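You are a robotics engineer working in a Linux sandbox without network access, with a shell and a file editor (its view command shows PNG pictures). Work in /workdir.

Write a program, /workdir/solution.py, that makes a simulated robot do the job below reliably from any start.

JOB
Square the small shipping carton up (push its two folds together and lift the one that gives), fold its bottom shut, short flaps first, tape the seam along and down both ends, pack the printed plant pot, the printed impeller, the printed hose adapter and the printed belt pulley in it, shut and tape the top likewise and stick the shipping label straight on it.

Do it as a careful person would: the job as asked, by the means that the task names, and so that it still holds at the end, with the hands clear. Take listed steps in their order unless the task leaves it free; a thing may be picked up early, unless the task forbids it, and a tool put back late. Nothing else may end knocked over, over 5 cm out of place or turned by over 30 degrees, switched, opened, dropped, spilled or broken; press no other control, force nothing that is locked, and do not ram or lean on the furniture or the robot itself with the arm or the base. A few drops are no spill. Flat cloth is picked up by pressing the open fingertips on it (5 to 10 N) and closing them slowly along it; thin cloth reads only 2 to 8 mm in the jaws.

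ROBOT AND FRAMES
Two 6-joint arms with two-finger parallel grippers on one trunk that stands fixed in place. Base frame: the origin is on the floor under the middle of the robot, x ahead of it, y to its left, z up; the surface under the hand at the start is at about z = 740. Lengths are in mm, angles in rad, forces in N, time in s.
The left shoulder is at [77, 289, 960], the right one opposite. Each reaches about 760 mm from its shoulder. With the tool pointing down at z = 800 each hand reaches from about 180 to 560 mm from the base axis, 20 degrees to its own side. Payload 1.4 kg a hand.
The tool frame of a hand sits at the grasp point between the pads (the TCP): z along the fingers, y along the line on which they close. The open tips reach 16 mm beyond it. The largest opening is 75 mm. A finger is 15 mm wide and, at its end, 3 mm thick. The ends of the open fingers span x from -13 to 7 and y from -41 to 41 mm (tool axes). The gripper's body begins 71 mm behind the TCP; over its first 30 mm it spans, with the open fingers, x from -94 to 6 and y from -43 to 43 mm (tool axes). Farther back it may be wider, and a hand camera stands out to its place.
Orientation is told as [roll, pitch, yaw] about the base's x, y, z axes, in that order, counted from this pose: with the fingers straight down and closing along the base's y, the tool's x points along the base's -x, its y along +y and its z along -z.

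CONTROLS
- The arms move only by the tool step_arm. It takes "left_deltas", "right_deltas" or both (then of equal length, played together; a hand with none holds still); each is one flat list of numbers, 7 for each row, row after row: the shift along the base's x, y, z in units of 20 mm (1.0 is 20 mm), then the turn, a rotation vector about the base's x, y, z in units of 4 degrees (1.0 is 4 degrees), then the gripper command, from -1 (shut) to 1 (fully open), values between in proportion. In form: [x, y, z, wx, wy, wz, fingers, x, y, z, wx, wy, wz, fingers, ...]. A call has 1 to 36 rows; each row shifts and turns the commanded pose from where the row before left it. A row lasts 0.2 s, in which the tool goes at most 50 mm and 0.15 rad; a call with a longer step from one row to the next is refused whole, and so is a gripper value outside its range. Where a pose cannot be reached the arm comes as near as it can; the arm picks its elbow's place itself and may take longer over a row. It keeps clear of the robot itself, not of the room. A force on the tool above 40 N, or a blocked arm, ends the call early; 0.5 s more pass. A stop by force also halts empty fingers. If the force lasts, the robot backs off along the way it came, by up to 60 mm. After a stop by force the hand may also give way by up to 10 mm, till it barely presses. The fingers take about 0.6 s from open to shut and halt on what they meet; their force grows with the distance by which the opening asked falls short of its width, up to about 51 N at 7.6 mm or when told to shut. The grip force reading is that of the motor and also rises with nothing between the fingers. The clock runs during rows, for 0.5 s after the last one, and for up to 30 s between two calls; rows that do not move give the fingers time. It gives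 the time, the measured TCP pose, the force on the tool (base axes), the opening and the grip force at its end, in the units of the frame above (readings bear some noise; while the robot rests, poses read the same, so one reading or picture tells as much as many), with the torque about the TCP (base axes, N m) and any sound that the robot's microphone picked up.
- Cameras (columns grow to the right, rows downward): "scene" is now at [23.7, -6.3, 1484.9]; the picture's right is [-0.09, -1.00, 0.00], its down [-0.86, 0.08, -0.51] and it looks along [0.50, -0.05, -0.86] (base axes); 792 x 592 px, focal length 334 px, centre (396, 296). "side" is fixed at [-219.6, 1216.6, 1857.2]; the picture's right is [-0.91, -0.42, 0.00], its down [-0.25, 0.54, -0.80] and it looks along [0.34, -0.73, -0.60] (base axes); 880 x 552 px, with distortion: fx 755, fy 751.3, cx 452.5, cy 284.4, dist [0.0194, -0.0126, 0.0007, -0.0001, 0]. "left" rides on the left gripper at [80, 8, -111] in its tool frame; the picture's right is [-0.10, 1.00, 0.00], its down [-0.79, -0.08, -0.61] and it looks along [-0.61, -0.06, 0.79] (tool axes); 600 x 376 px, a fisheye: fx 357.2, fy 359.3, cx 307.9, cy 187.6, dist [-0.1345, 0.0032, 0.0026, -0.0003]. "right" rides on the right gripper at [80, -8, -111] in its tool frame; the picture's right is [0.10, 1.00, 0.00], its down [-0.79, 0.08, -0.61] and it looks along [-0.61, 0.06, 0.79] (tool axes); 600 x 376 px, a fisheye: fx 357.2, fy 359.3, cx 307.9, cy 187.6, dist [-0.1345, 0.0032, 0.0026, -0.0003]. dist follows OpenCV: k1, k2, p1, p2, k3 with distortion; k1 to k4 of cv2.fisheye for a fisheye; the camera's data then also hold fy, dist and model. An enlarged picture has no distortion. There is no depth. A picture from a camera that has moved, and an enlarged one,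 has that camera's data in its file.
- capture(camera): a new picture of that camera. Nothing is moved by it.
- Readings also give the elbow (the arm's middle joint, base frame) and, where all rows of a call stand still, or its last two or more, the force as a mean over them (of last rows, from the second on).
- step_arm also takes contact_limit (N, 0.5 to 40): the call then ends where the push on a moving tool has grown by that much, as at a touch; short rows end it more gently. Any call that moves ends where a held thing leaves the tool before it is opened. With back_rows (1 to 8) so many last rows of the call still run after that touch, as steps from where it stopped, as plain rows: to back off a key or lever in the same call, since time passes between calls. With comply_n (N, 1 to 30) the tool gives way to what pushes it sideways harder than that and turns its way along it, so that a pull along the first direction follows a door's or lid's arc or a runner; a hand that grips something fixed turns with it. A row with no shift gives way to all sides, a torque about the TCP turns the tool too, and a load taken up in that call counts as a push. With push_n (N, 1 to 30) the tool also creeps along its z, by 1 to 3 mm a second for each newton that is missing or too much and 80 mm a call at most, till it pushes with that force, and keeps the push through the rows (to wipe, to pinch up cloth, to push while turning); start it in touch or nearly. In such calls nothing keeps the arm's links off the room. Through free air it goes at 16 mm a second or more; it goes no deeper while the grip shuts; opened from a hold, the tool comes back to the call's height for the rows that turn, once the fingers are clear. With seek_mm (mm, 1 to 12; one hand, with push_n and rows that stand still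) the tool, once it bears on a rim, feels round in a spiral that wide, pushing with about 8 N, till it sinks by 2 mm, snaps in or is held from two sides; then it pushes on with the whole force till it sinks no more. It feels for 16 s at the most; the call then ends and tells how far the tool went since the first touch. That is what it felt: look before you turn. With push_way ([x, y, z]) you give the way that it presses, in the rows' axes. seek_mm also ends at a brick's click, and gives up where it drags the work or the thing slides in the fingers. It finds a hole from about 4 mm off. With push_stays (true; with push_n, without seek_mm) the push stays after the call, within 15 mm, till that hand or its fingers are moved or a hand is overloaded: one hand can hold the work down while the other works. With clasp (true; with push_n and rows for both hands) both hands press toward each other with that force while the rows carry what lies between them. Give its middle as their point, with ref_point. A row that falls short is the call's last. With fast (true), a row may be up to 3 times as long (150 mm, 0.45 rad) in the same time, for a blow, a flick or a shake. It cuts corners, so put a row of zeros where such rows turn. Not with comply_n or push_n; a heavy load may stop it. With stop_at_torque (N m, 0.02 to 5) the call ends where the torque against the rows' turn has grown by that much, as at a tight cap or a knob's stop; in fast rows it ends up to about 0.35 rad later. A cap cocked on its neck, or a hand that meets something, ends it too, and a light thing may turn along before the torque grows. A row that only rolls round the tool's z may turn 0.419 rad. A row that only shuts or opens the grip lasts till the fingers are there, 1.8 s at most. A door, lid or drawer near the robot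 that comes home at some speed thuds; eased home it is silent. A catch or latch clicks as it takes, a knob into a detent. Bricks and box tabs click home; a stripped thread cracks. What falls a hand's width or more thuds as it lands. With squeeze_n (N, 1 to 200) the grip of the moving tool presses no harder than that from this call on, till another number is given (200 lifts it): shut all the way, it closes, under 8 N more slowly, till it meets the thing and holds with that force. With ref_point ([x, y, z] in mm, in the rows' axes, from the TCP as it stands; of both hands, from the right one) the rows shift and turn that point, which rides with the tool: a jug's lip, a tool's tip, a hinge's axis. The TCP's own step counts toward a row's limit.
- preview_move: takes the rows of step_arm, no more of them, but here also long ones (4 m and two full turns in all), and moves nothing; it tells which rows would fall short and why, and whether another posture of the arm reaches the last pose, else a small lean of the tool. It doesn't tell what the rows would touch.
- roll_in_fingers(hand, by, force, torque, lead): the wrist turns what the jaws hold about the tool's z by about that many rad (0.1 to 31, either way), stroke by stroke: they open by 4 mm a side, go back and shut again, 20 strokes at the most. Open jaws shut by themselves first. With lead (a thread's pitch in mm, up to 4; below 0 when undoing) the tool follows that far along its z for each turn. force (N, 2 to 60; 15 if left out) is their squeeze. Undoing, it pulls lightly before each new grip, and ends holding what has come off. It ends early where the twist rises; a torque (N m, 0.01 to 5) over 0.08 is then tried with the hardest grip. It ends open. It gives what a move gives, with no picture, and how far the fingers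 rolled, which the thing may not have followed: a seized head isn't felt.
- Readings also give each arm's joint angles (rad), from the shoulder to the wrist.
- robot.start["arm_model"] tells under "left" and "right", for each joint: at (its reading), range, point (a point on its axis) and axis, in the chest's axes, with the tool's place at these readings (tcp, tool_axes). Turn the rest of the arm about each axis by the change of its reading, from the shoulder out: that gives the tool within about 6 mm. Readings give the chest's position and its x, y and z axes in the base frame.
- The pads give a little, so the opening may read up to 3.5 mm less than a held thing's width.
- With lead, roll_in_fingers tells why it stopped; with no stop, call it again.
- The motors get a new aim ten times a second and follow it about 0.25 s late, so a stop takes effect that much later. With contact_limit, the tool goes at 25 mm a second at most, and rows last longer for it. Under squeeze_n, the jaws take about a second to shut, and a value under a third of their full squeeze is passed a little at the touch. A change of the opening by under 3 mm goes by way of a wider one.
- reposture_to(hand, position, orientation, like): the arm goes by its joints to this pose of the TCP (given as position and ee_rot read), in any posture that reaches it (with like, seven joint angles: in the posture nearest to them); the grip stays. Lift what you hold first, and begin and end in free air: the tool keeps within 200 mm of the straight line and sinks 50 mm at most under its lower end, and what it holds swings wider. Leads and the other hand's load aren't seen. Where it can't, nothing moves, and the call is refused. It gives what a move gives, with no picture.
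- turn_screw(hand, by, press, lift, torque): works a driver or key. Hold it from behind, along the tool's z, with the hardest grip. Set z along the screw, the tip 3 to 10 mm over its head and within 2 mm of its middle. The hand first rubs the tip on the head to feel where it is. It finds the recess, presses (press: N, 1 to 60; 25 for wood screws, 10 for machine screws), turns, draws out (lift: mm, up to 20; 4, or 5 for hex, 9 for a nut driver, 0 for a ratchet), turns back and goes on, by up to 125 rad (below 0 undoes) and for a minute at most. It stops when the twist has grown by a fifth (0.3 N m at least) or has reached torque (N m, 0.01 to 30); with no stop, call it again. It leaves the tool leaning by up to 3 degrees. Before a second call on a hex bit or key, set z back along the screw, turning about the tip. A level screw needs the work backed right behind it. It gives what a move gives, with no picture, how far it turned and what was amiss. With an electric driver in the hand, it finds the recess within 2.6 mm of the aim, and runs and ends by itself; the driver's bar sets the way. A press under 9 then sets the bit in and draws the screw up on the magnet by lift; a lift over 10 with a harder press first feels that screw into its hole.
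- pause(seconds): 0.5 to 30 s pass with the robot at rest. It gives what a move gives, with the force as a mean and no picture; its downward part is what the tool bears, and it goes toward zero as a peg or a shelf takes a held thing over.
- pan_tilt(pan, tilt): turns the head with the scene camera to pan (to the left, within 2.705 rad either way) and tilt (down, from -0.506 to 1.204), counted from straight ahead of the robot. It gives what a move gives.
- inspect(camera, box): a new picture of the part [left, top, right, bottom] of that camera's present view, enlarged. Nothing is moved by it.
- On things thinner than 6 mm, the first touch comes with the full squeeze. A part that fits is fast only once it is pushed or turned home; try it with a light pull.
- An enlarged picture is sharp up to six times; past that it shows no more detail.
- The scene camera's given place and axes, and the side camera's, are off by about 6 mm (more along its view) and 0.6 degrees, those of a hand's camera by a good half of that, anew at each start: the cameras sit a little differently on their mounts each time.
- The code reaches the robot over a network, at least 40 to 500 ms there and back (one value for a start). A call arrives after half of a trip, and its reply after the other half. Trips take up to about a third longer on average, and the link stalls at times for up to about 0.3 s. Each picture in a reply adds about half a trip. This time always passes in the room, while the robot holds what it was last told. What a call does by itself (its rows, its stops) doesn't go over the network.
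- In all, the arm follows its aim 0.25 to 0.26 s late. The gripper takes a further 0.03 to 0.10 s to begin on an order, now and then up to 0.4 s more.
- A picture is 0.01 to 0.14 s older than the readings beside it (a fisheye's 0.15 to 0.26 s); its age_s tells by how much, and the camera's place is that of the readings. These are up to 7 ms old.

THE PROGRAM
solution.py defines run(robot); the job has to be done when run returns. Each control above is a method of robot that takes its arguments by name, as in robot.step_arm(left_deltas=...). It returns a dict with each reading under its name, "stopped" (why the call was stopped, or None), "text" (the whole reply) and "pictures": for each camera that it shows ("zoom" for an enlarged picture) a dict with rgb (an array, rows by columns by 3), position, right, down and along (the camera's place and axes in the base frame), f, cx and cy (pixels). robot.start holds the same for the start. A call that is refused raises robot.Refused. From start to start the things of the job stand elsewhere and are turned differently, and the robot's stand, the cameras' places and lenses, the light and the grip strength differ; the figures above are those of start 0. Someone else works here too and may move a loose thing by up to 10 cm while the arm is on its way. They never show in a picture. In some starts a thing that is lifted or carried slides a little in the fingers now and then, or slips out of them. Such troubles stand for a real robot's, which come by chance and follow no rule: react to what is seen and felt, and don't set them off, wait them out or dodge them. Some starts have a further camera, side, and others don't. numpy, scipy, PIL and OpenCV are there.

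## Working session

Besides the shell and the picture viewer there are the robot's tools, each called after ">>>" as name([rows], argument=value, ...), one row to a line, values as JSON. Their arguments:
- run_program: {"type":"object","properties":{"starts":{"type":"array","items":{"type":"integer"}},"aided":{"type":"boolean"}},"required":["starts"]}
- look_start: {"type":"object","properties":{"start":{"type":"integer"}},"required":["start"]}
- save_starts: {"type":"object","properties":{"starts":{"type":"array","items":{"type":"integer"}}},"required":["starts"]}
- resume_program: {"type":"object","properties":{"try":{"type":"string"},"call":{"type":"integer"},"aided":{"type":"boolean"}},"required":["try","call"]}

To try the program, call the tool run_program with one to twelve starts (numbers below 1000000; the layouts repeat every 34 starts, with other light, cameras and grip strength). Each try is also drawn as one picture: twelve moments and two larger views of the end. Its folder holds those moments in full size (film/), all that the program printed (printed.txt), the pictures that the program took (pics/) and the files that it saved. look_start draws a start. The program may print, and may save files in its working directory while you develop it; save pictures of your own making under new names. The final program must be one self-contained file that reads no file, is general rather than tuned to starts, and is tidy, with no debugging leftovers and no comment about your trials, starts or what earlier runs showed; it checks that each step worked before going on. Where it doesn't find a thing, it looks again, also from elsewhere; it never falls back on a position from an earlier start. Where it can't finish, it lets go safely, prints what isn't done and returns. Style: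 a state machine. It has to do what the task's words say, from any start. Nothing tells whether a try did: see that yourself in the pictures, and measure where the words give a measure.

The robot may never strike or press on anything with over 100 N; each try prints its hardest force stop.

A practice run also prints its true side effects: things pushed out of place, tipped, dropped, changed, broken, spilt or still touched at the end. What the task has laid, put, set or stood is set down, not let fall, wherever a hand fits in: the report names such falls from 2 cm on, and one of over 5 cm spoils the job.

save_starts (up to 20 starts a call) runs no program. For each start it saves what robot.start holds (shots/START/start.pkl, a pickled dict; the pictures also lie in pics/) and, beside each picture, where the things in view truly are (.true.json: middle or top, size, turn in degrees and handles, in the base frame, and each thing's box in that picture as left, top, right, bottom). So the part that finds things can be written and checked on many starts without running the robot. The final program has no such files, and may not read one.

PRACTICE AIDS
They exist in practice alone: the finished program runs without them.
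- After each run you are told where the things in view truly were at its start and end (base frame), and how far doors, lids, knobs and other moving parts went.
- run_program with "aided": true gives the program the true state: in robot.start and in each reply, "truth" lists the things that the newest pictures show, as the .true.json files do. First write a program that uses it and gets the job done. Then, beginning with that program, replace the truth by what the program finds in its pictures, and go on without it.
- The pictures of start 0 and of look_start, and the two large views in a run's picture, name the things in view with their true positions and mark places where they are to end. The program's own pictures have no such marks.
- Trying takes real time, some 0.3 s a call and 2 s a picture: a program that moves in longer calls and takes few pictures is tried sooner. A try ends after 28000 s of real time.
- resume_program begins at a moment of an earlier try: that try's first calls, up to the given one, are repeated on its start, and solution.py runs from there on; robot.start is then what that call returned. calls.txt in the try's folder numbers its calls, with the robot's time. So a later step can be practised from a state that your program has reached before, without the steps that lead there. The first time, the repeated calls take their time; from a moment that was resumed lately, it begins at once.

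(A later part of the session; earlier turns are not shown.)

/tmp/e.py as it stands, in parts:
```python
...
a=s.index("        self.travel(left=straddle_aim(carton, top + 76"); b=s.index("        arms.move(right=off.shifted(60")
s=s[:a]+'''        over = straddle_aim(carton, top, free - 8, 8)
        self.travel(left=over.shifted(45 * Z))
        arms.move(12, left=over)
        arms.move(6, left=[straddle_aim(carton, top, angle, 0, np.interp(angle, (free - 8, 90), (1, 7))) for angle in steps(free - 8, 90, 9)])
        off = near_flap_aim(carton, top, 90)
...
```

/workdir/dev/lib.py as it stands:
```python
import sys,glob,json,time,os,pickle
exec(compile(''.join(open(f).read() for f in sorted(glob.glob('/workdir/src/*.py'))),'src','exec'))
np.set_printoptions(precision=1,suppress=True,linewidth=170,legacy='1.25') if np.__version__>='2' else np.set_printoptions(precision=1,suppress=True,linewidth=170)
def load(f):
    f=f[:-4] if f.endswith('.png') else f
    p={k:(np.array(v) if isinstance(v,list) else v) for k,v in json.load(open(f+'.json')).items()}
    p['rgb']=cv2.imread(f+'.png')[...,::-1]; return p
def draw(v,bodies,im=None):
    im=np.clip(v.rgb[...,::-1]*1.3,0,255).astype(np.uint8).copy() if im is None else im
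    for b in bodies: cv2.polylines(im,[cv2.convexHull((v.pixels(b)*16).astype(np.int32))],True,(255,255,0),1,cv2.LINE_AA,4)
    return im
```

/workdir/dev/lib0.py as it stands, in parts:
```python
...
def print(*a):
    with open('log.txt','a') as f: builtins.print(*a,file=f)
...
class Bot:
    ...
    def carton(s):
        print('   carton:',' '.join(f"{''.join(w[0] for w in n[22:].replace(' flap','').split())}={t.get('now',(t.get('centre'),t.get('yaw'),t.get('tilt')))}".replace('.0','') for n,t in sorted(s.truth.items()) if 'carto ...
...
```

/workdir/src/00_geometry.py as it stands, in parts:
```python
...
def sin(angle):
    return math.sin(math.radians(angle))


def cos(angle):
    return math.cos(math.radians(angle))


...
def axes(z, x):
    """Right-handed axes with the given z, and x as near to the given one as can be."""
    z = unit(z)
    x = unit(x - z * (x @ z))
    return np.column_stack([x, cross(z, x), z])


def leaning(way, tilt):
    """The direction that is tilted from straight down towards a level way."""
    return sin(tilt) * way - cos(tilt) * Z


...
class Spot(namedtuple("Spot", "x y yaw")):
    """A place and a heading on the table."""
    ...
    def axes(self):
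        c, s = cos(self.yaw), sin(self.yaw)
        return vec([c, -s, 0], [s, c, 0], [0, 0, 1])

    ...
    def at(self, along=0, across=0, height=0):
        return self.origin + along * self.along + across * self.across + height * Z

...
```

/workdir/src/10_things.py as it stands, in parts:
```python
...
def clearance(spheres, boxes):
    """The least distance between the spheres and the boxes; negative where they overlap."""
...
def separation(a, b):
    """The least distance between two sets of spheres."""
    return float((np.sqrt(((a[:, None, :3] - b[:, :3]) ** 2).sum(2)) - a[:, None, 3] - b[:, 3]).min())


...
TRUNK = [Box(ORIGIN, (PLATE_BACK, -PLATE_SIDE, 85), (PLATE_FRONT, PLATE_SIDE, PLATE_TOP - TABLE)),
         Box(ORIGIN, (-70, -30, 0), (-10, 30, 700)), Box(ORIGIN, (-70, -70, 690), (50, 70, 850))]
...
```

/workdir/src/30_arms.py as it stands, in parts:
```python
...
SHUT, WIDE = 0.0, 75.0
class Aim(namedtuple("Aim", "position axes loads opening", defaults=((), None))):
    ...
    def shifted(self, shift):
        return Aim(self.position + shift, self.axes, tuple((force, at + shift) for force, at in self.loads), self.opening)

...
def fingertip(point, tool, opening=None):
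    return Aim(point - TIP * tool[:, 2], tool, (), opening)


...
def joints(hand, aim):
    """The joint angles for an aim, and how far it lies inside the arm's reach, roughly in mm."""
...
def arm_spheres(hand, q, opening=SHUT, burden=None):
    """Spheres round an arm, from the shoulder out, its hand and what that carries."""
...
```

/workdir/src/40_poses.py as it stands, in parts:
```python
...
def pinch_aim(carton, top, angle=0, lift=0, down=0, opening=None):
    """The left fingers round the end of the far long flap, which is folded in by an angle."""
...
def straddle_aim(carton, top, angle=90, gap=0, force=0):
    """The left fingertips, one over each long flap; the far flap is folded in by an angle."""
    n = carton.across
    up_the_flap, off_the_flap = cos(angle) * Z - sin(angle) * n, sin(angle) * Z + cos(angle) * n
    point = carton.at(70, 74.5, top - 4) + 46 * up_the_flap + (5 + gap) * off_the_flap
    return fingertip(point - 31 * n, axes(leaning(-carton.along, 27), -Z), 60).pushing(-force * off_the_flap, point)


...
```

View /workdir/view/a.png

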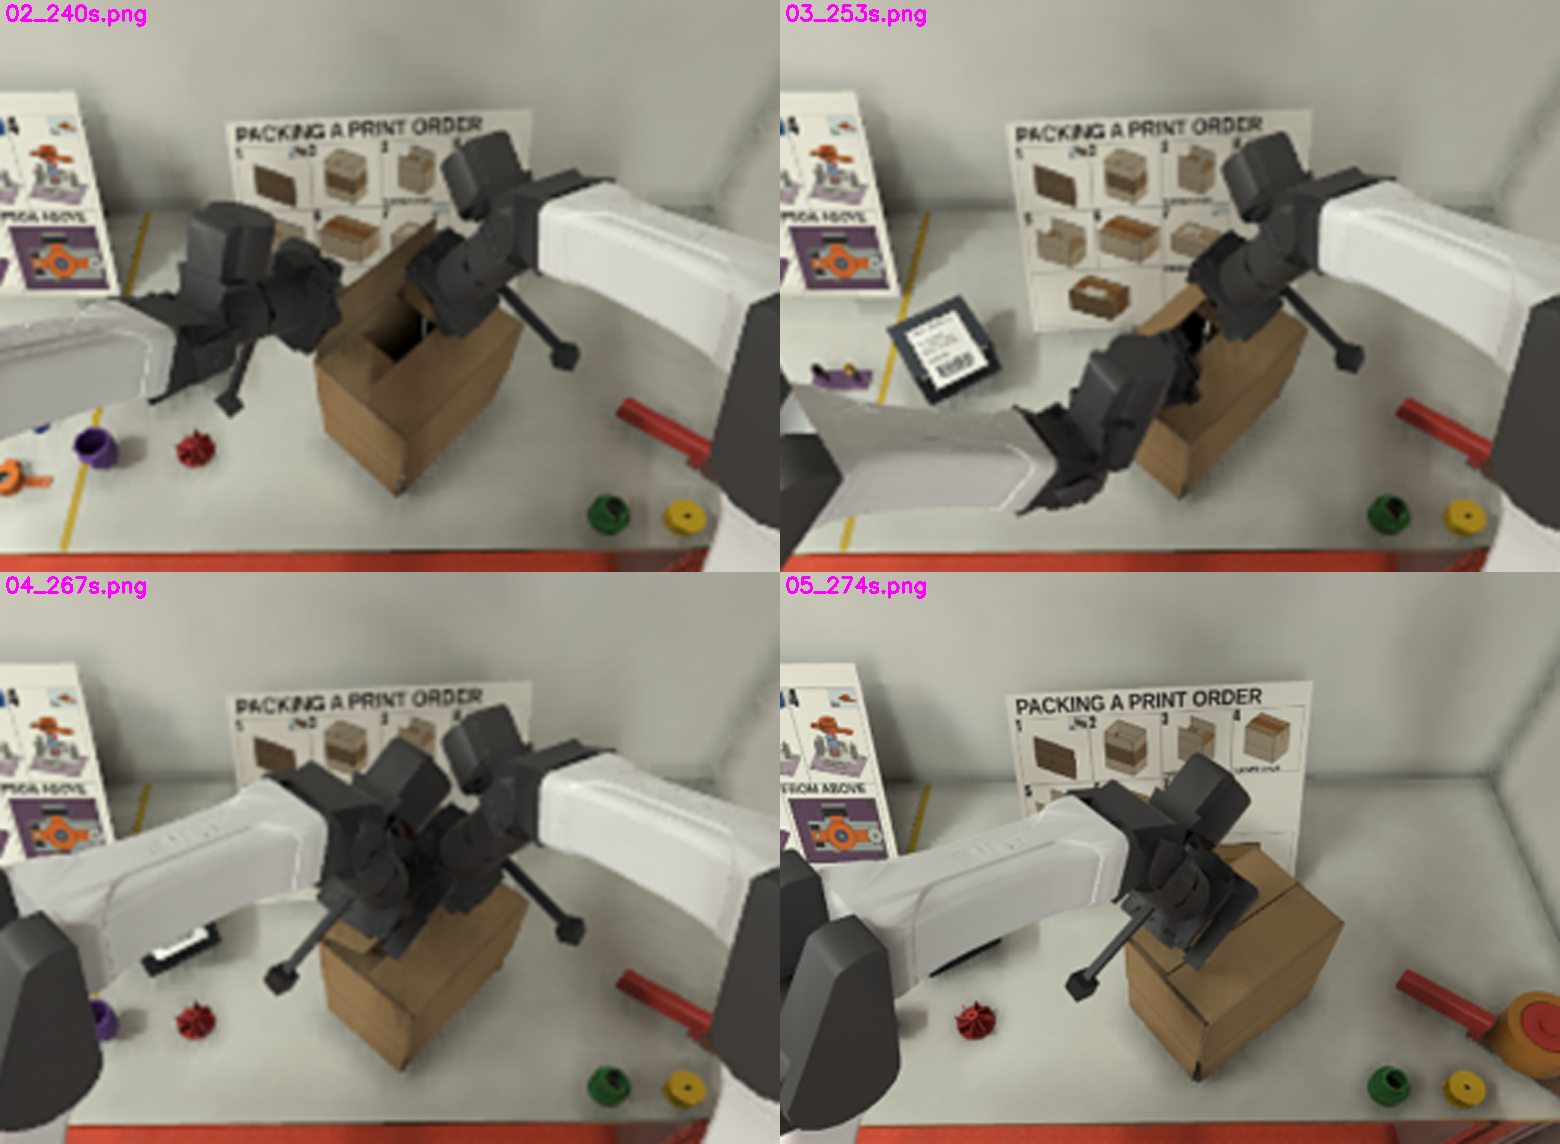

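View /workdir/view/b.png

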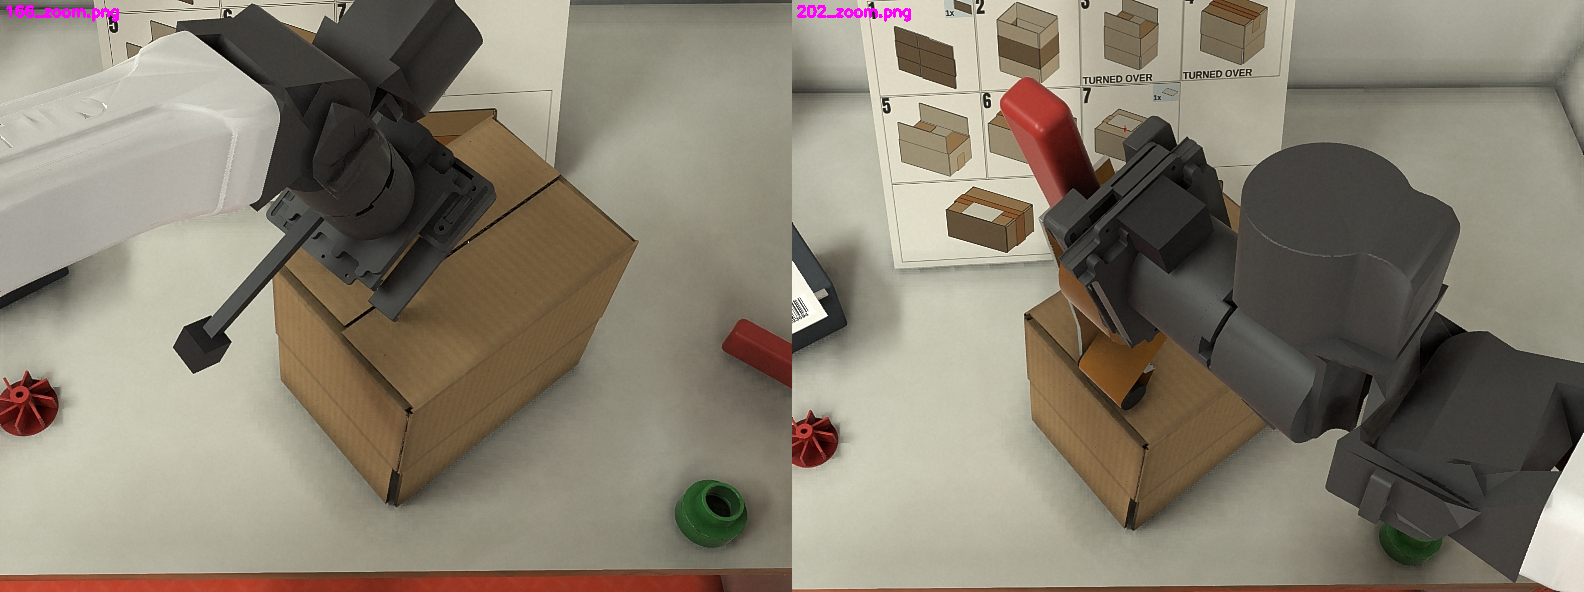

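```bash
cd /workdir; cat dev/l1.py | cut -c1-230; cat > /tmp/t.py <<'EOF'
exec(open('/workdir/dev/lib.py').read())
def nf(carton, top, angle, along, k):
    n = carton.across
    up, off = cos(angle) * Z + sin(angle) * n, sin(angle) * Z - cos(angle) * n
    point = carton.at(along, -74.5, top - 4) + 56 * up + 4 * off
    return fingertip(point, axes(leaning(n, 55 - angle / 3)+k*carton.along, -n), SHUT)
for c in (Spot(450,-76,137),Spot(420,-100,135),Spot(490,-40,135)):
 for top in (181,108):
  for along,k in ((-25,0),(-40,0),(-25,.3),(-35,.25)):
    r=nf(c,top,90,along,k); rs=arm_spheres('right',joints('right',r)[0],0)
    print(c,top,along,k,'sep',[round(separation(rs,arm_spheres('left',joints('left',a)[0],o))) for a,o in ((straddle_aim(c,top),60),(straddle_aim(c,top,37,8).shifted(45*Z),60),(pinch_aim(c,top,76),0))],
      'reach',[round(joints('right',nf(c,top,a,along,k))[1]) for a in (0,90)],'trunk',round(clearance(arm_spheres('right',joints('right',nf(c,top,0,along,k).shifted(-40*c.across))[0],0),TRUNK)))
EOF
python3 /tmp/t.py
```

```text
def run(robot):
    b=Bot(robot)
    b.swing('park',left=(A(250,380,1000),DOWN,-.2),right=(A(250,-300,1000),DOWN,-1))
    robot.pan_tilt(pan=0.2,tilt=1.0)
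    b.zoom('scene',A(560,280,800),200,'z'); T=b.truth.get('shipping label',dict(centre=[567,278,815],yaw=-43)); print(T)
    c=A(T['centre']); e=rot(Z,T['yaw'])@-Y; E=c+57*e
    def hand(P,d,tilt,g=None):
        z=math.cos(math.radians(tilt))*d-math.sin(math.radians(tilt))*Z; R=frame(z,x=np.cross(Z,d)); return tip(P,R),R,g
    def lk(P,h=130):
        b.zoom('scene',P,h,'z'); print('   ',b.truth.get('shipping label')); b.zoom('side',P,h,'s')
    b.swing('pre',left=hand(E+60*e+90*Z,-e,10,-.3))
    b.go('pre',left=hand(E+30*e,-e,10)); b.cap('left')
    b.go('in',left=hand(E-13*e,-e,10),speed=8); b.cap('left')
    b.go('grip',left=(None,None,-1)); b.cap('left'); lk(E)
    b.go('pull',left=hand(E+5*e+8*Z,-e,10),speed=5); lk(E)
    b.go('pull',left=hand(E+50*e+30*Z,-e,10),speed=5); lk(E)
    b.go('pull',left=hand(E+110*e+70*Z,-e,10),speed=8); lk(E+60*e+50*Z); b.cap('left')
    d=rot(Z,5)@X; P=A(375,60,753)
    b.go('over',left=hand(P+130*Z,d,35)); lk(P+100*Z+50*d); b.cap('left')
    b.go('down',left=hand(P+60*Z,d,35),speed=8); lk(P+50*d)
    b.go('down',left=hand(P+25*Z,d,35),speed=5); lk(P+50*d); b.cap('left')
    b.go('down',left=hand(P+6*Z,d,35),speed=5); lk(P+50*d); b.cap('left')
    def lk(P,h=110):
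        b.zoom('side',P,h,'s'); print('   ',b.truth.get('shipping label'))
    b.go('open',left=(None,None,-.8)); lk(P+50*d)
    b.go('back',left=hand(P+8*Z-12*d,d,35),speed=4); lk(P+50*d)
    R=frame(A(.15,.55,-1),x=A(-.3,-1,0))
    def press(Q,F): return loads('right',tip(Q,R),R,(-F*Z,Q))
    b.swing('over',right=press(A(450,55,860),0))
    b.path('press',right=[press(A(450,55,775),0),press(A(450,55,750),0),press(A(450,55,750),8)],speed=8); lk(P+50*d)
    b.go('back',left=hand(P+20*Z-22*d,d,40),speed=4); lk(P+50*d)
    b.go('back',left=hand(P+35*Z-32*d,d,45),speed=4); lk(P+50*d)
    b.go('back',left=hand(P+55*Z-42*d,d,50),speed=4); lk(P+50*d)
    b.go('back',left=hand(P+90*Z-50*d,d,55),speed=4); lk(P+50*d)
    b.swing('park',left=(A(250,380,1000),DOWN,-.2)); lk(P+50*d)
    b.path('up',right=[press(A(450,55,750),0),press(A(450,55,785),0)],speed=8); lk(P+50*d)
    for x in (410,372):
        b.path('press',right=[press(A(x,55,785),0),press(A(x,55,750),0),press(A(x,55,750),6)],speed=8)
        b.path('up',right=[press(A(x,55,750),0),press(A(x,55,785),0)],speed=8); lk(P+50*d)
Spot(x=450, y=-76, yaw=137) 181 -25 0 sep [1, 26, 73] reach [167, 101] trunk 81
Spot(x=450, y=-76, yaw=137) 181 -40 0 sep [16, 39, 87] reach [174, 95] trunk 82
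Spot(x=450, y=-76, yaw=137) 181 -25 0.3 sep [33, 63, 93] reach [137, 68] trunk 84
Spot(x=450, y=-76, yaw=137) 181 -35 0.25 sep [38, 65, 102] reach [144, 68] trunk 84
Spot(x=450, y=-76, yaw=137) 108 -25 0 sep [1, 26, 73] reach [126, 133] trunk 83
Spot(x=450, y=-76, yaw=137) 108 -40 0 sep [16, 39, 87] reach [133, 127] trunk 83
Spot(x=450, y=-76, yaw=137) 108 -25 0.3 sep [33, 63, 93] reach [137, 96] trunk 84
Spot(x=450, y=-76, yaw=137) 108 -35 0.25 sep [38, 65, 102] reach [144, 98] trunk 84
Spot(x=420, y=-100, yaw=135) 181 -25 0 sep [1, 26, 73] reach [144, 134] trunk 78
Spot(x=420, y=-100, yaw=135) 181 -40 0 sep [16, 39, 87] reach [150, 128] trunk 79
Spot(x=420, y=-100, yaw=135) 181 -25 0.3 sep [33, 63, 93] reach [134, 102] trunk 83
Spot(x=420, y=-100, yaw=135) 181 -35 0.25 sep [38, 65, 102] reach [141, 102] trunk 83
Spot(x=420, y=-100, yaw=135) 108 -25 0 sep [1, 26, 73] reach [99, 169] trunk 72
Spot(x=420, y=-100, yaw=135) 108 -40 0 sep [16, 39, 87] reach [106, 163] trunk 81
Spot(x=420, y=-100, yaw=135) 108 -25 0.3 sep [33, 63, 93] reach [134, 133] trunk 80
Spot(x=420, y=-100, yaw=135) 108 -35 0.25 sep [38, 65, 102] reach [141, 134] trunk 84
Spot(x=490, y=-40, yaw=135) 181 -25 0 sep [1, 26, 73] reach [195, 58] trunk 83
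Spot(x=490, y=-40, yaw=135) 181 -40 0 sep [16, 39, 87] reach [197, 53] trunk 83
Spot(x=490, y=-40, yaw=135) 181 -25 0.3 sep [33, 63, 93] reach [154, 29] trunk 84
Spot(x=490, y=-40, yaw=135) 181 -35 0.25 sep [38, 65, 102] reach [162, 30] trunk 84
Spot(x=490, y=-40, yaw=135) 108 -25 0 sep [1, 26, 73] reach [157, 87] trunk 84
Spot(x=490, y=-40, yaw=135) 108 -40 0 sep [16, 39, 87] reach [164, 82] trunk 84
Spot(x=490, y=-40, yaw=135) 108 -25 0.3 sep [33, 63, 93] reach [154, 55] trunk 83
Spot(x=490, y=-40, yaw=135) 108 -35 0.25 sep [38, 65, 102] reach [162, 57] trunk 83
```

```bash
cd /workdir; f=$(grep -l "label" runs/03[2-8]*/log.txt | tail -1); ls -d runs/03[2-8]*; echo $f; cut -c1-200 $f | tail -60; python3 -c "
import cv2
im=cv2.imread('runs/051_start0/pics/199_zoom.png')[0:290,80:530]; cv2.imwrite('view/a.png',cv2.resize(im,None,fx=2.5,fy=2.5,interpolation=cv2.INTER_CUBIC))"; ls view
```

```text
runs/032_start8
runs/033_start8
runs/034_start0
runs/034_start1
runs/034_start7
runs/035_start10
runs/035_start12
runs/035_start13
runs/035_start19
runs/035_start2
runs/035_start20
runs/035_start22
runs/035_start25
runs/035_start28
runs/035_start5
runs/035_start6
runs/035_start9
runs/036_start8
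runs/037_start8
runs/038_start8
runs/038_start8/log.txt
#1 [2] park | l 252,382,1001 e 2,2,1 r 0,0,0 F 2,2,1 w30.4 | r 252,-299,999 e 2,1,-1 r 0,0,0 F 6,0,4 w0.0 
{'name': 'shipping label', 'centre': [567.0, 278.0, 815.0], 'size': [76.0, 114.0, 0.0], 'yaw': -43.0, 'tilt': 0, 'foot_top_z': [814.0, 816.0]}
#4 [8] pre | l 476,182,909 e 0,1,1 r 0,0,0 F 0,-2,2 w26.6 
#5 [9] pre | l 495,203,820 e -2,1,2 r 0,0,0 F -3,0,2 w26.6 
#7 [12] in | l 524,234,820 e -2,-1,2 r 0,0,0 F -3,0,3 w26.6 
#9 [13] grip | l 526,233,822 e -1,-1,5 r 0,-1,0 F -1,0,2 w0.3 
    {'name': 'shipping label', 'centre': [568.0, 278.0, 819.0], 'size': [76.0, 114.0, 0.0], 'yaw': -43.0, 'tilt': 0, 'foot_top_z': [815.0, 822.0]}
#13 [16] pull | l 516,222,823 e 2,0,-3 r 0,0,0 F 5,-2,-6 w0.3 
    {'name': 'shipping label', 'centre': [558.0, 270.0, 819.0], 'size': [76.0, 114.0, 0.0], 'yaw': -43.0, 'tilt': 0, 'foot_top_z': [815.0, 822.0]}
#16 [20] pull | l 482,190,843 e -1,2,-5 r 0,1,0 F 0,3,-3 w0.3 
    {'name': 'shipping label', 'centre': [522.0, 238.0, 829.0], 'size': [76.0, 114.0, 0.0], 'yaw': -43.0, 'tilt': 16, 'foot_top_z': [815.0, 843.0]}
#19 [23] pull | l 441,145,888 e -1,1,0 r -1,0,0 F -2,6,1 w0.3 
    {'name': 'shipping label', 'centre': [480.0, 191.0, 865.0], 'size': [76.0, 114.0, 0.0], 'yaw': -42.0, 'tilt': 26, 'foot_top_z': [843.0, 886.0]}
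#23 [27] over | l 362,60,891 e 0,1,-1 r 0,0,0 F 0,4,-2 w0.3 
    {'name': 'shipping label', 'centre': [405.0, 75.0, 847.0], 'size': [76.0, 114.0, 0.0], 'yaw': -84.0, 'tilt': 47, 'foot_top_z': [806.0, 888.0]}
#27 [30] down | l 362,58,825 e 0,-1,2 r 0,-1,0 F -1,2,3 w0.3 
    {'name': 'shipping label', 'centre': [409.0, 74.0, 785.0], 'size': [76.0, 114.0, 0.0], 'yaw': -84.0, 'tilt': 41, 'foot_top_z': [749.0, 822.0]}
#30 [34] down | l 361,59,788 e -1,0,1 r 0,-1,0 F -1,0,2 w0.3 
    {'name': 'shipping label', 'centre': [417.0, 75.0, 767.0], 'size': [76.0, 114.0, 0.0], 'yaw': -84.0, 'tilt': 18, 'foot_top_z': [748.0, 786.0]}
#34 [36] down | l 363,55,772 e 1,-4,4 r -2,-1,0 F -2,1,3 w0.3 
    {'name': 'shipping label', 'centre': [421.0, 72.0, 759.0], 'size': [76.0, 114.0, 0.0], 'yaw': -84.0, 'tilt': 1, 'foot_top_z': [747.0, 770.0]}
#38 [40] open | l 363,56,771 e 1,-3,3 r -1,-1,0 F 0,1,2 w6.6 
    {'name': 'shipping label', 'centre': [419.0, 73.0, 757.0], 'size': [76.0, 114.0, 0.0], 'yaw': -84.0, 'tilt': 2, 'foot_top_z': [746.0, 768.0]}
#40 [42] back | l 351,55,768 e 1,-3,-2 r 0,0,0 F 2,-1,-2 w6.6 
==== live from call 41
    {'name': 'shipping label', 'centre': [409.0, 76.0, 755.0], 'size': [76.0, 114.0, 0.0], 'yaw': -82.0, 'tilt': 2, 'foot_top_z': [746.0, 764.0]}
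#42 [46] over | r 447,46,875 e -1,-1,1 r 0,0,0 F -10,-8,-2 w0.0 
#43 [52] press | r 449,47,769 e 26,25,41 r 6,-6,0 F 3,2,10 w0.0 
    {'name': 'shipping label', 'centre': [409.0, 76.0, 755.0], 'size': [76.0, 114.0, 0.0], 'yaw': -82.0, 'tilt': 2, 'foot_top_z': [746.0, 764.0]}
#45 [54] back | l 340,59,780 e -1,2,-3 r 1,0,0 F 1,2,0 w6.6 
    {'name': 'shipping label', 'centre': [410.0, 76.0, 756.0], 'size': [76.0, 114.0, 0.0], 'yaw': -82.0, 'tilt': 2, 'foot_top_z': [746.0, 767.0]}
#47 [56] back | l 332,58,796 e 0,2,-3 r 1,0,0 F 2,-4,-4 w6.6 
    {'name': 'shipping label', 'centre': [408.0, 75.0, 747.0], 'size': [76.0, 114.0, 0.0], 'yaw': -82.0, 'tilt': 2, 'foot_top_z': [745.0, 749.0]}
#49 [58] back | l 323,56,818 e 0,1,-2 r 0,0,0 F 2,-7,-3 w6.6 
    {'name': 'shipping label', 'centre': [408.0, 75.0, 747.0], 'size': [76.0, 114.0, 0.0], 'yaw': -82.0, 'tilt': 2, 'foot_top_z': [745.0, 749.0]}
#51 [61] back | l 315,55,854 e -1,0,-2 r 0,0,0 F 2,-3,-2 w6.6 
    {'name': 'shipping label', 'centre': [408.0, 75.0, 747.0], 'size': [76.0, 114.0, 0.0], 'yaw': -82.0, 'tilt': 2, 'foot_top_z': [745.0, 749.0]}
   GAP (16, 14, 9, 1, 13)
#53 [65] park | l 251,380,998 e 1,0,-2 r 0,0,0 F 3,0,0 w29.5 
    {'name': 'shipping label', 'centre': [408.0, 75.0, 747.0], 'size': [76.0, 114.0, 0.0], 'yaw': -82.0, 'tilt': 2, 'foot_top_z': [745.0, 749.0]}
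#55 [69] up | r 447,46,794 e -1,-2,-5 r 0,1,0 F 0,0,-2 w0.0 
    {'name': 'shipping label', 'centre': [408.0, 75.0, 748.0], 'size': [76.0, 114.0, 0.0], 'yaw': -82.0, 'tilt': 2, 'foot_top_z': [746.0, 750.0]}
#57 [73] press | r 409,47,770 e 18,19,30 r 5,-4,0 F 1,1,9 w0.0 
#58 [76] up | r 407,46,795 e -1,-2,-4 r 0,0,0 F 1,0,-1 w0.0 
    {'name': 'shipping label', 'centre': [408.0, 75.0, 748.0], 'size': [76.0, 114.0, 0.0], 'yaw': -82.0, 'tilt': 2, 'foot_top_z': [746.0, 750.0]}
#60 [80] press | r 371,47,770 e 17,20,28 r 5,-4,0 F 0,-2,8 w0.0 
#61 [83] up | r 369,45,795 e -1,-3,-4 r 0,0,0 F 5,5,-4 w0.0 
    {'name': 'shipping label', 'centre': [408.0, 75.0, 748.0], 'size': [76.0, 114.0, 0.0], 'yaw': -82.0, 'tilt': 2, 'foot_top_z': [746.0, 750.0]}
a.png
b.png
```

```bash
cd /workdir && wc -l src/*.py dev/harness.py && cat src/00_geometry.py src/10_things.py
```

```text
  154 src/00_geometry.py
  127 src/10_things.py
  351 src/20_vision.py
  292 src/30_arms.py
  160 src/40_poses.py
  175 src/50_plan.py
  459 src/60_job.py
   87 dev/harness.py
 1805 total
"""Make up a shipping carton, pack four printed parts in it, seal it and label it.

The job is a state machine (class Job). Each state looks before it acts, checks its result and names the next state.
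Lengths are in mm and forces in N; angles are in degrees, except joint angles and the robot's own readings.
"""
import math
from collections import namedtuple

import cv2
import numpy as np
from scipy.optimize import least_squares, minimize
from scipy.spatial.transform import Rotation

X, Y, Z = np.eye(3)
HANDS = ("left", "right")
SIDE = {"left": 1, "right": -1}
OTHER = {"left": "right", "right": "left"}
TABLE = 740.0


class Trouble(Exception):
    """A step did not work; the state machine may try it again."""


# ---------------------------------------------------------------- geometry

def vec(*values):
    return np.array(values[0] if len(values) == 1 else values, float)


def norm(v):
    return math.sqrt(float(np.dot(v, v)))


def unit(v):
    return vec(v) / norm(v)


def level(v):
    return vec(v[0], v[1], 0)


def cross(a, b):
    return vec(a[1] * b[2] - a[2] * b[1], a[2] * b[0] - a[0] * b[2], a[0] * b[1] - a[1] * b[0])


def sin(angle):
    return math.sin(math.radians(angle))


def cos(angle):
    return math.cos(math.radians(angle))


def wrap(angle, period=360):
    return (angle + period / 2) % period - period / 2


def heading(angle):
    return vec(cos(angle), sin(angle), 0)


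def azimuth(v):
    return math.degrees(math.atan2(v[1], v[0]))


def rot(axis, angle):
    x, y, z = unit(axis)
    k = vec([0, -z, y], [z, 0, -x], [-y, x, 0])
    return np.eye(3) + sin(angle) * k + (1 - cos(angle)) * k @ k


def turn_between(a, b):
    """The rotation vector, in degrees, that turns axes a into axes b."""
    return np.degrees(Rotation.from_matrix(b @ a.T).as_rotvec())


def axes(z, x):
    """Right-handed axes with the given z, and x as near to the given one as can be."""
    z = unit(z)
    x = unit(x - z * (x @ z))
    return np.column_stack([x, cross(z, x), z])


def leaning(way, tilt):
    """The direction that is tilted from straight down towards a level way."""
    return sin(tilt) * way - cos(tilt) * Z


def steps(start, end, most):
    """Evenly spaced values after start, up to end, at most so far apart."""
    return np.linspace(start, end, max(1, math.ceil(abs(end - start) / most)) + 1)[1:]


def corners(low, high):
    return vec([(x, y, z) for x in (low[0], high[0]) for y in (low[1], high[1]) for z in (low[2], high[2])])


def ring(x, y, z, radius, count=20):
    angles = np.linspace(0, 2 * math.pi, count, endpoint=False)
    return np.column_stack([x + radius * np.cos(angles), y + radius * np.sin(angles), np.full(count, z)])


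def drum(x, y, radius, bottom, top):
    return np.vstack([ring(x, y, bottom, radius), ring(x, y, top, radius)])


def beads(a, b, radius, count):
    """A row of spheres (x, y, z, radius) from a to b."""
    return np.column_stack([np.linspace(a, b, count), np.full(count, radius)])


class Spot(namedtuple("Spot", "x y yaw")):
    """A place and a heading on the table."""

    @property
    def origin(self):
        return vec(self.x, self.y, TABLE)

    @property
    def axes(self):
        c, s = cos(self.yaw), sin(self.yaw)
        return vec([c, -s, 0], [s, c, 0], [0, 0, 1])

    @property
    def along(self):
        return heading(self.yaw)

    @property
    def across(self):
        """Square to the right of the heading: away from the robot, for a carton whose seam runs to the left."""
        return heading(self.yaw - 90)

    def at(self, along=0, across=0, height=0):
        return self.origin + along * self.along + across * self.across + height * Z

    def put(self, points):
        """Points (or spheres) of a thing's own frame, x along the heading and z up from the table, in the base frame."""
        placed = np.array(points, float)
        placed[..., :3] = self.origin + placed[..., :3] @ self.axes.T
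        return placed

    def towards(self, other, share):
        return Spot(self.x + share * (other.x - self.x), self.y + share * (other.y - self.y),
                    self.yaw + share * wrap(other.yaw - self.yaw))

    def turned(self, angle, about):
        return Spot(*(about + rot(Z, angle) @ (self.origin - about))[:2], self.yaw + angle)

    def off(self, other):
        """The distance and the angle to another spot."""
        return math.hypot(other.x - self.x, other.y - self.y), abs(wrap(other.yaw - self.yaw))


# ---------------------------------------------------------------- the shapes of things, each in its own frame

class Box:
    """An obstacle: a box between two corners, in the frame of a spot, optionally leaning back."""

    def __init__(self, spot, low, high, lean=0):
        self.axes = spot.axes @ rot(Y, lean)
        self.centre = spot.origin + self.axes @ (vec(low) + vec(high)) / 2
        self.half = (vec(high) - vec(low)) / 2

    def corners(self):
        return self.centre + corners(-self.half, self.half) @ self.axes.T


def clearance(spheres, boxes):
    """The least distance between the spheres and the boxes; negative where they overlap."""
    if not boxes:
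        return 999.0
    local = (spheres[:, :3] - vec([b.centre for b in boxes])[:, None]) @ vec([b.axes for b in boxes])
    out = np.abs(local) - vec([b.half for b in boxes])[:, None]
    distance = np.sqrt((np.maximum(out, 0) ** 2).sum(2)) + np.minimum(out.max(2), 0)
    return float((distance - spheres[:, 3]).min())


def separation(a, b):
    """The least distance between two sets of spheres."""
    return float((np.sqrt(((a[:, None, :3] - b[:, :3]) ** 2).sum(2)) - a[:, None, 3] - b[:, 3]).min())


ORIGIN = Spot(0, 0, 0)
PLATE_BACK, PLATE_FRONT, PLATE_SIDE, PLATE_TOP = -72.6, 153.7, 408.2, 893.0
TRUNK = [Box(ORIGIN, (PLATE_BACK, -PLATE_SIDE, 85), (PLATE_FRONT, PLATE_SIDE, PLATE_TOP - TABLE)),
         Box(ORIGIN, (-70, -30, 0), (-10, 30, 700)), Box(ORIGIN, (-70, -70, 690), (50, 70, 850))]

# A part is a stack of drums (radius, bottom, top); it is gripped with the fingertips at grip height.
Part = namedtuple("Part", "name colour hand drums grip")
POT = Part("plant pot", "purple", "left", ((20.5, 0, 8), (23, 8, 17), (25.5, 17, 40), (24, 40, 48)), 22)
IMPELLER = Part("impeller", "red", "left", ((27, 0, 4), (25, 4, 20), (8, 20, 26)), 3)
ADAPTER = Part("hose adapter", "green", "right", ((22.5, 0, 18), (25, 18, 22), (16, 22, 38)), 6)
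PULLEY = Part("belt pulley", "yellow", "right", ((23, 0, 22),), 6)
PARTS = (IMPELLER, PULLEY, ADAPTER, POT)


def part_size(part):
    return max(d[0] for d in part.drums), part.drums[-1][2]


def part_box(part, spot):
    radius, height = part_size(part)
    return Box(spot, (-radius, -radius, 0), (radius, radius, height))


# The tape gun lies on its side, x towards its roller; its own frame has z = 0 in the middle of the tape's width.
GUN_HALF = 29.0
GUN_ROLL = drum(33, 11, 51, -23, 26)
GUN_HANDLE = corners((-149, -26, -16), (-25, -8, 13))
GUN_ROLLER = drum(140, -49, 11, -24, 24)
ROLLER = vec(142, -51, 0)
GUN_TAPE = np.vstack([drum(142, -51, 12, -23, 24), drum(66, 20, 8, -23, 24)])
GUN_SPHERES = np.vstack([beads((-138, -17, 0), (-30, -17, 0), 18, 6), np.c_[ring(33, 11, 0, 24, 6), np.full(6, 34)],
                         [(100, -22, 0, 28), (140, -47, -14, 16), (140, -47, 14, 16)]])


def gun_boxes(spot):
    return [Box(spot, (-153, -30, 0), (-20, -4, 48)), Box(spot, (-22, -47, 0), (90, 63, 60)),
            Box(spot, (90, -63, 0), (154, -5, 58))]


# The feeder's x points to the label's free end.
FEEDER = corners((-59, -60, 0), (59, 60, 75))
LABEL_LENGTH, LABEL_WIDTH, LABEL_HEIGHT, LABEL_AHEAD = 114.0, 76.0, 75.0, 26.0
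LABEL = corners((-LABEL_LENGTH / 2, -LABEL_WIDTH / 2, 0), (LABEL_LENGTH / 2, LABEL_WIDTH / 2, 0))

# The instruction board leans back along its x; it is known by its brown pictures (to the left, up, radius).
BOARD_LEAN = 25
BOARD_PICTURES = ((148, 226, 28), (50, 228, 32), (-48, 228, 30), (-147, 228, 33), (148, 140, 35), (50, 142, 38),
                  (-49, 132, 34), (100, 52, 39), (-99, 50, 42))


def board_pictures(spot, grown=0):
    return [spot.put(ring(up, left, 0, radius + grown)[:, ::-1] @ rot(Y, BOARD_LEAN).T) for left, up, radius in BOARD_PICTURES]


def board_box(spot):
    return Box(spot, (0, -212, 0), (90, 212, 300), BOARD_LEAN)


# The carton's x runs along its seam. Flat, its spot is the middle of the lower long wall.
END, FLANK, WALL, FLAP = 113.0, 77.0, 104.0, 75.0
TUBE = WALL / 2 + FLAP
UPSIDE_DOWN, UPRIGHT = 181.0, 108.0       # the height of the shut upper face, standing on the open flaps or on the bottom
FLAT_LOW, FLAT_HIGH, FLAT_SLOT = vec(-261, -TUBE, 0), vec(111, TUBE, 11), -42.0


def lying_shape(skew):
    """The carton on its long wall, with the end walls at an angle: 0 is flat and 90 is square."""
    top = vec(-150 * cos(skew), 0, max(150 * sin(skew) + 3, 11))
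    low = corners((-END + 1, -TUBE, 0), (END - 1, TUBE, 0))[::2]
    return np.vstack([low, low + top])


def standing_shape(top, flaps=()):
    """The walls, and the upper flaps (left, right, near, far) folded in by their angles."""
    bodies = [corners((-END, -FLANK, 0), (END, FLANK, top - 3))]
    for angle, out, hinge, width in zip(flaps, (X, -X, Y, -Y), (END - 3, END - 3, FLANK, FLANK), (71, 71, 110, 110)):
        edge = hinge * out + (top - 4) * Z + width * np.outer((1, -1), cross(Z, out))
        bodies.append(np.vstack([edge, edge + FLAP * (cos(angle) * Z - sin(angle) * out)]))
    return bodies


def room_boxes(bench):
    """The walls, the door beside the bench, and the next job's things beyond the yellow line."""
    return [Box(bench, (-900, -1200, -200), (700, -1010, 900)), Box(bench, (-900, -1200, -200), (-80, -905, 900)),
            Box(bench, (630, -1200, -200), (800, 900, 900)), Box(bench, (70, 40, 0), (300, 150, 45)),
            Box(bench, (50, 150, 0), (330, 700, 95)), Box(Spot(*bench.at(370, -220)[:2], bench.yaw), (0, -215, 0), (90, 215, 300), BOARD_LEAN)]


def table_box(bench):
    return Box(bench, (0, -1010, -40), (630, 900, 0))


def cloud(spot, low, high):
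    """Points, as spheres of no size, that fill the lower and the upper face of a box."""
    x, y = (np.linspace(a, b, math.ceil((b - a) / 38) + 1) for a, b in zip(low[:2], high[:2]))
    return spot.put(np.stack(np.meshgrid(x, y, (low[2], high[2]), [0.]), -1).reshape(-1, 4))
```

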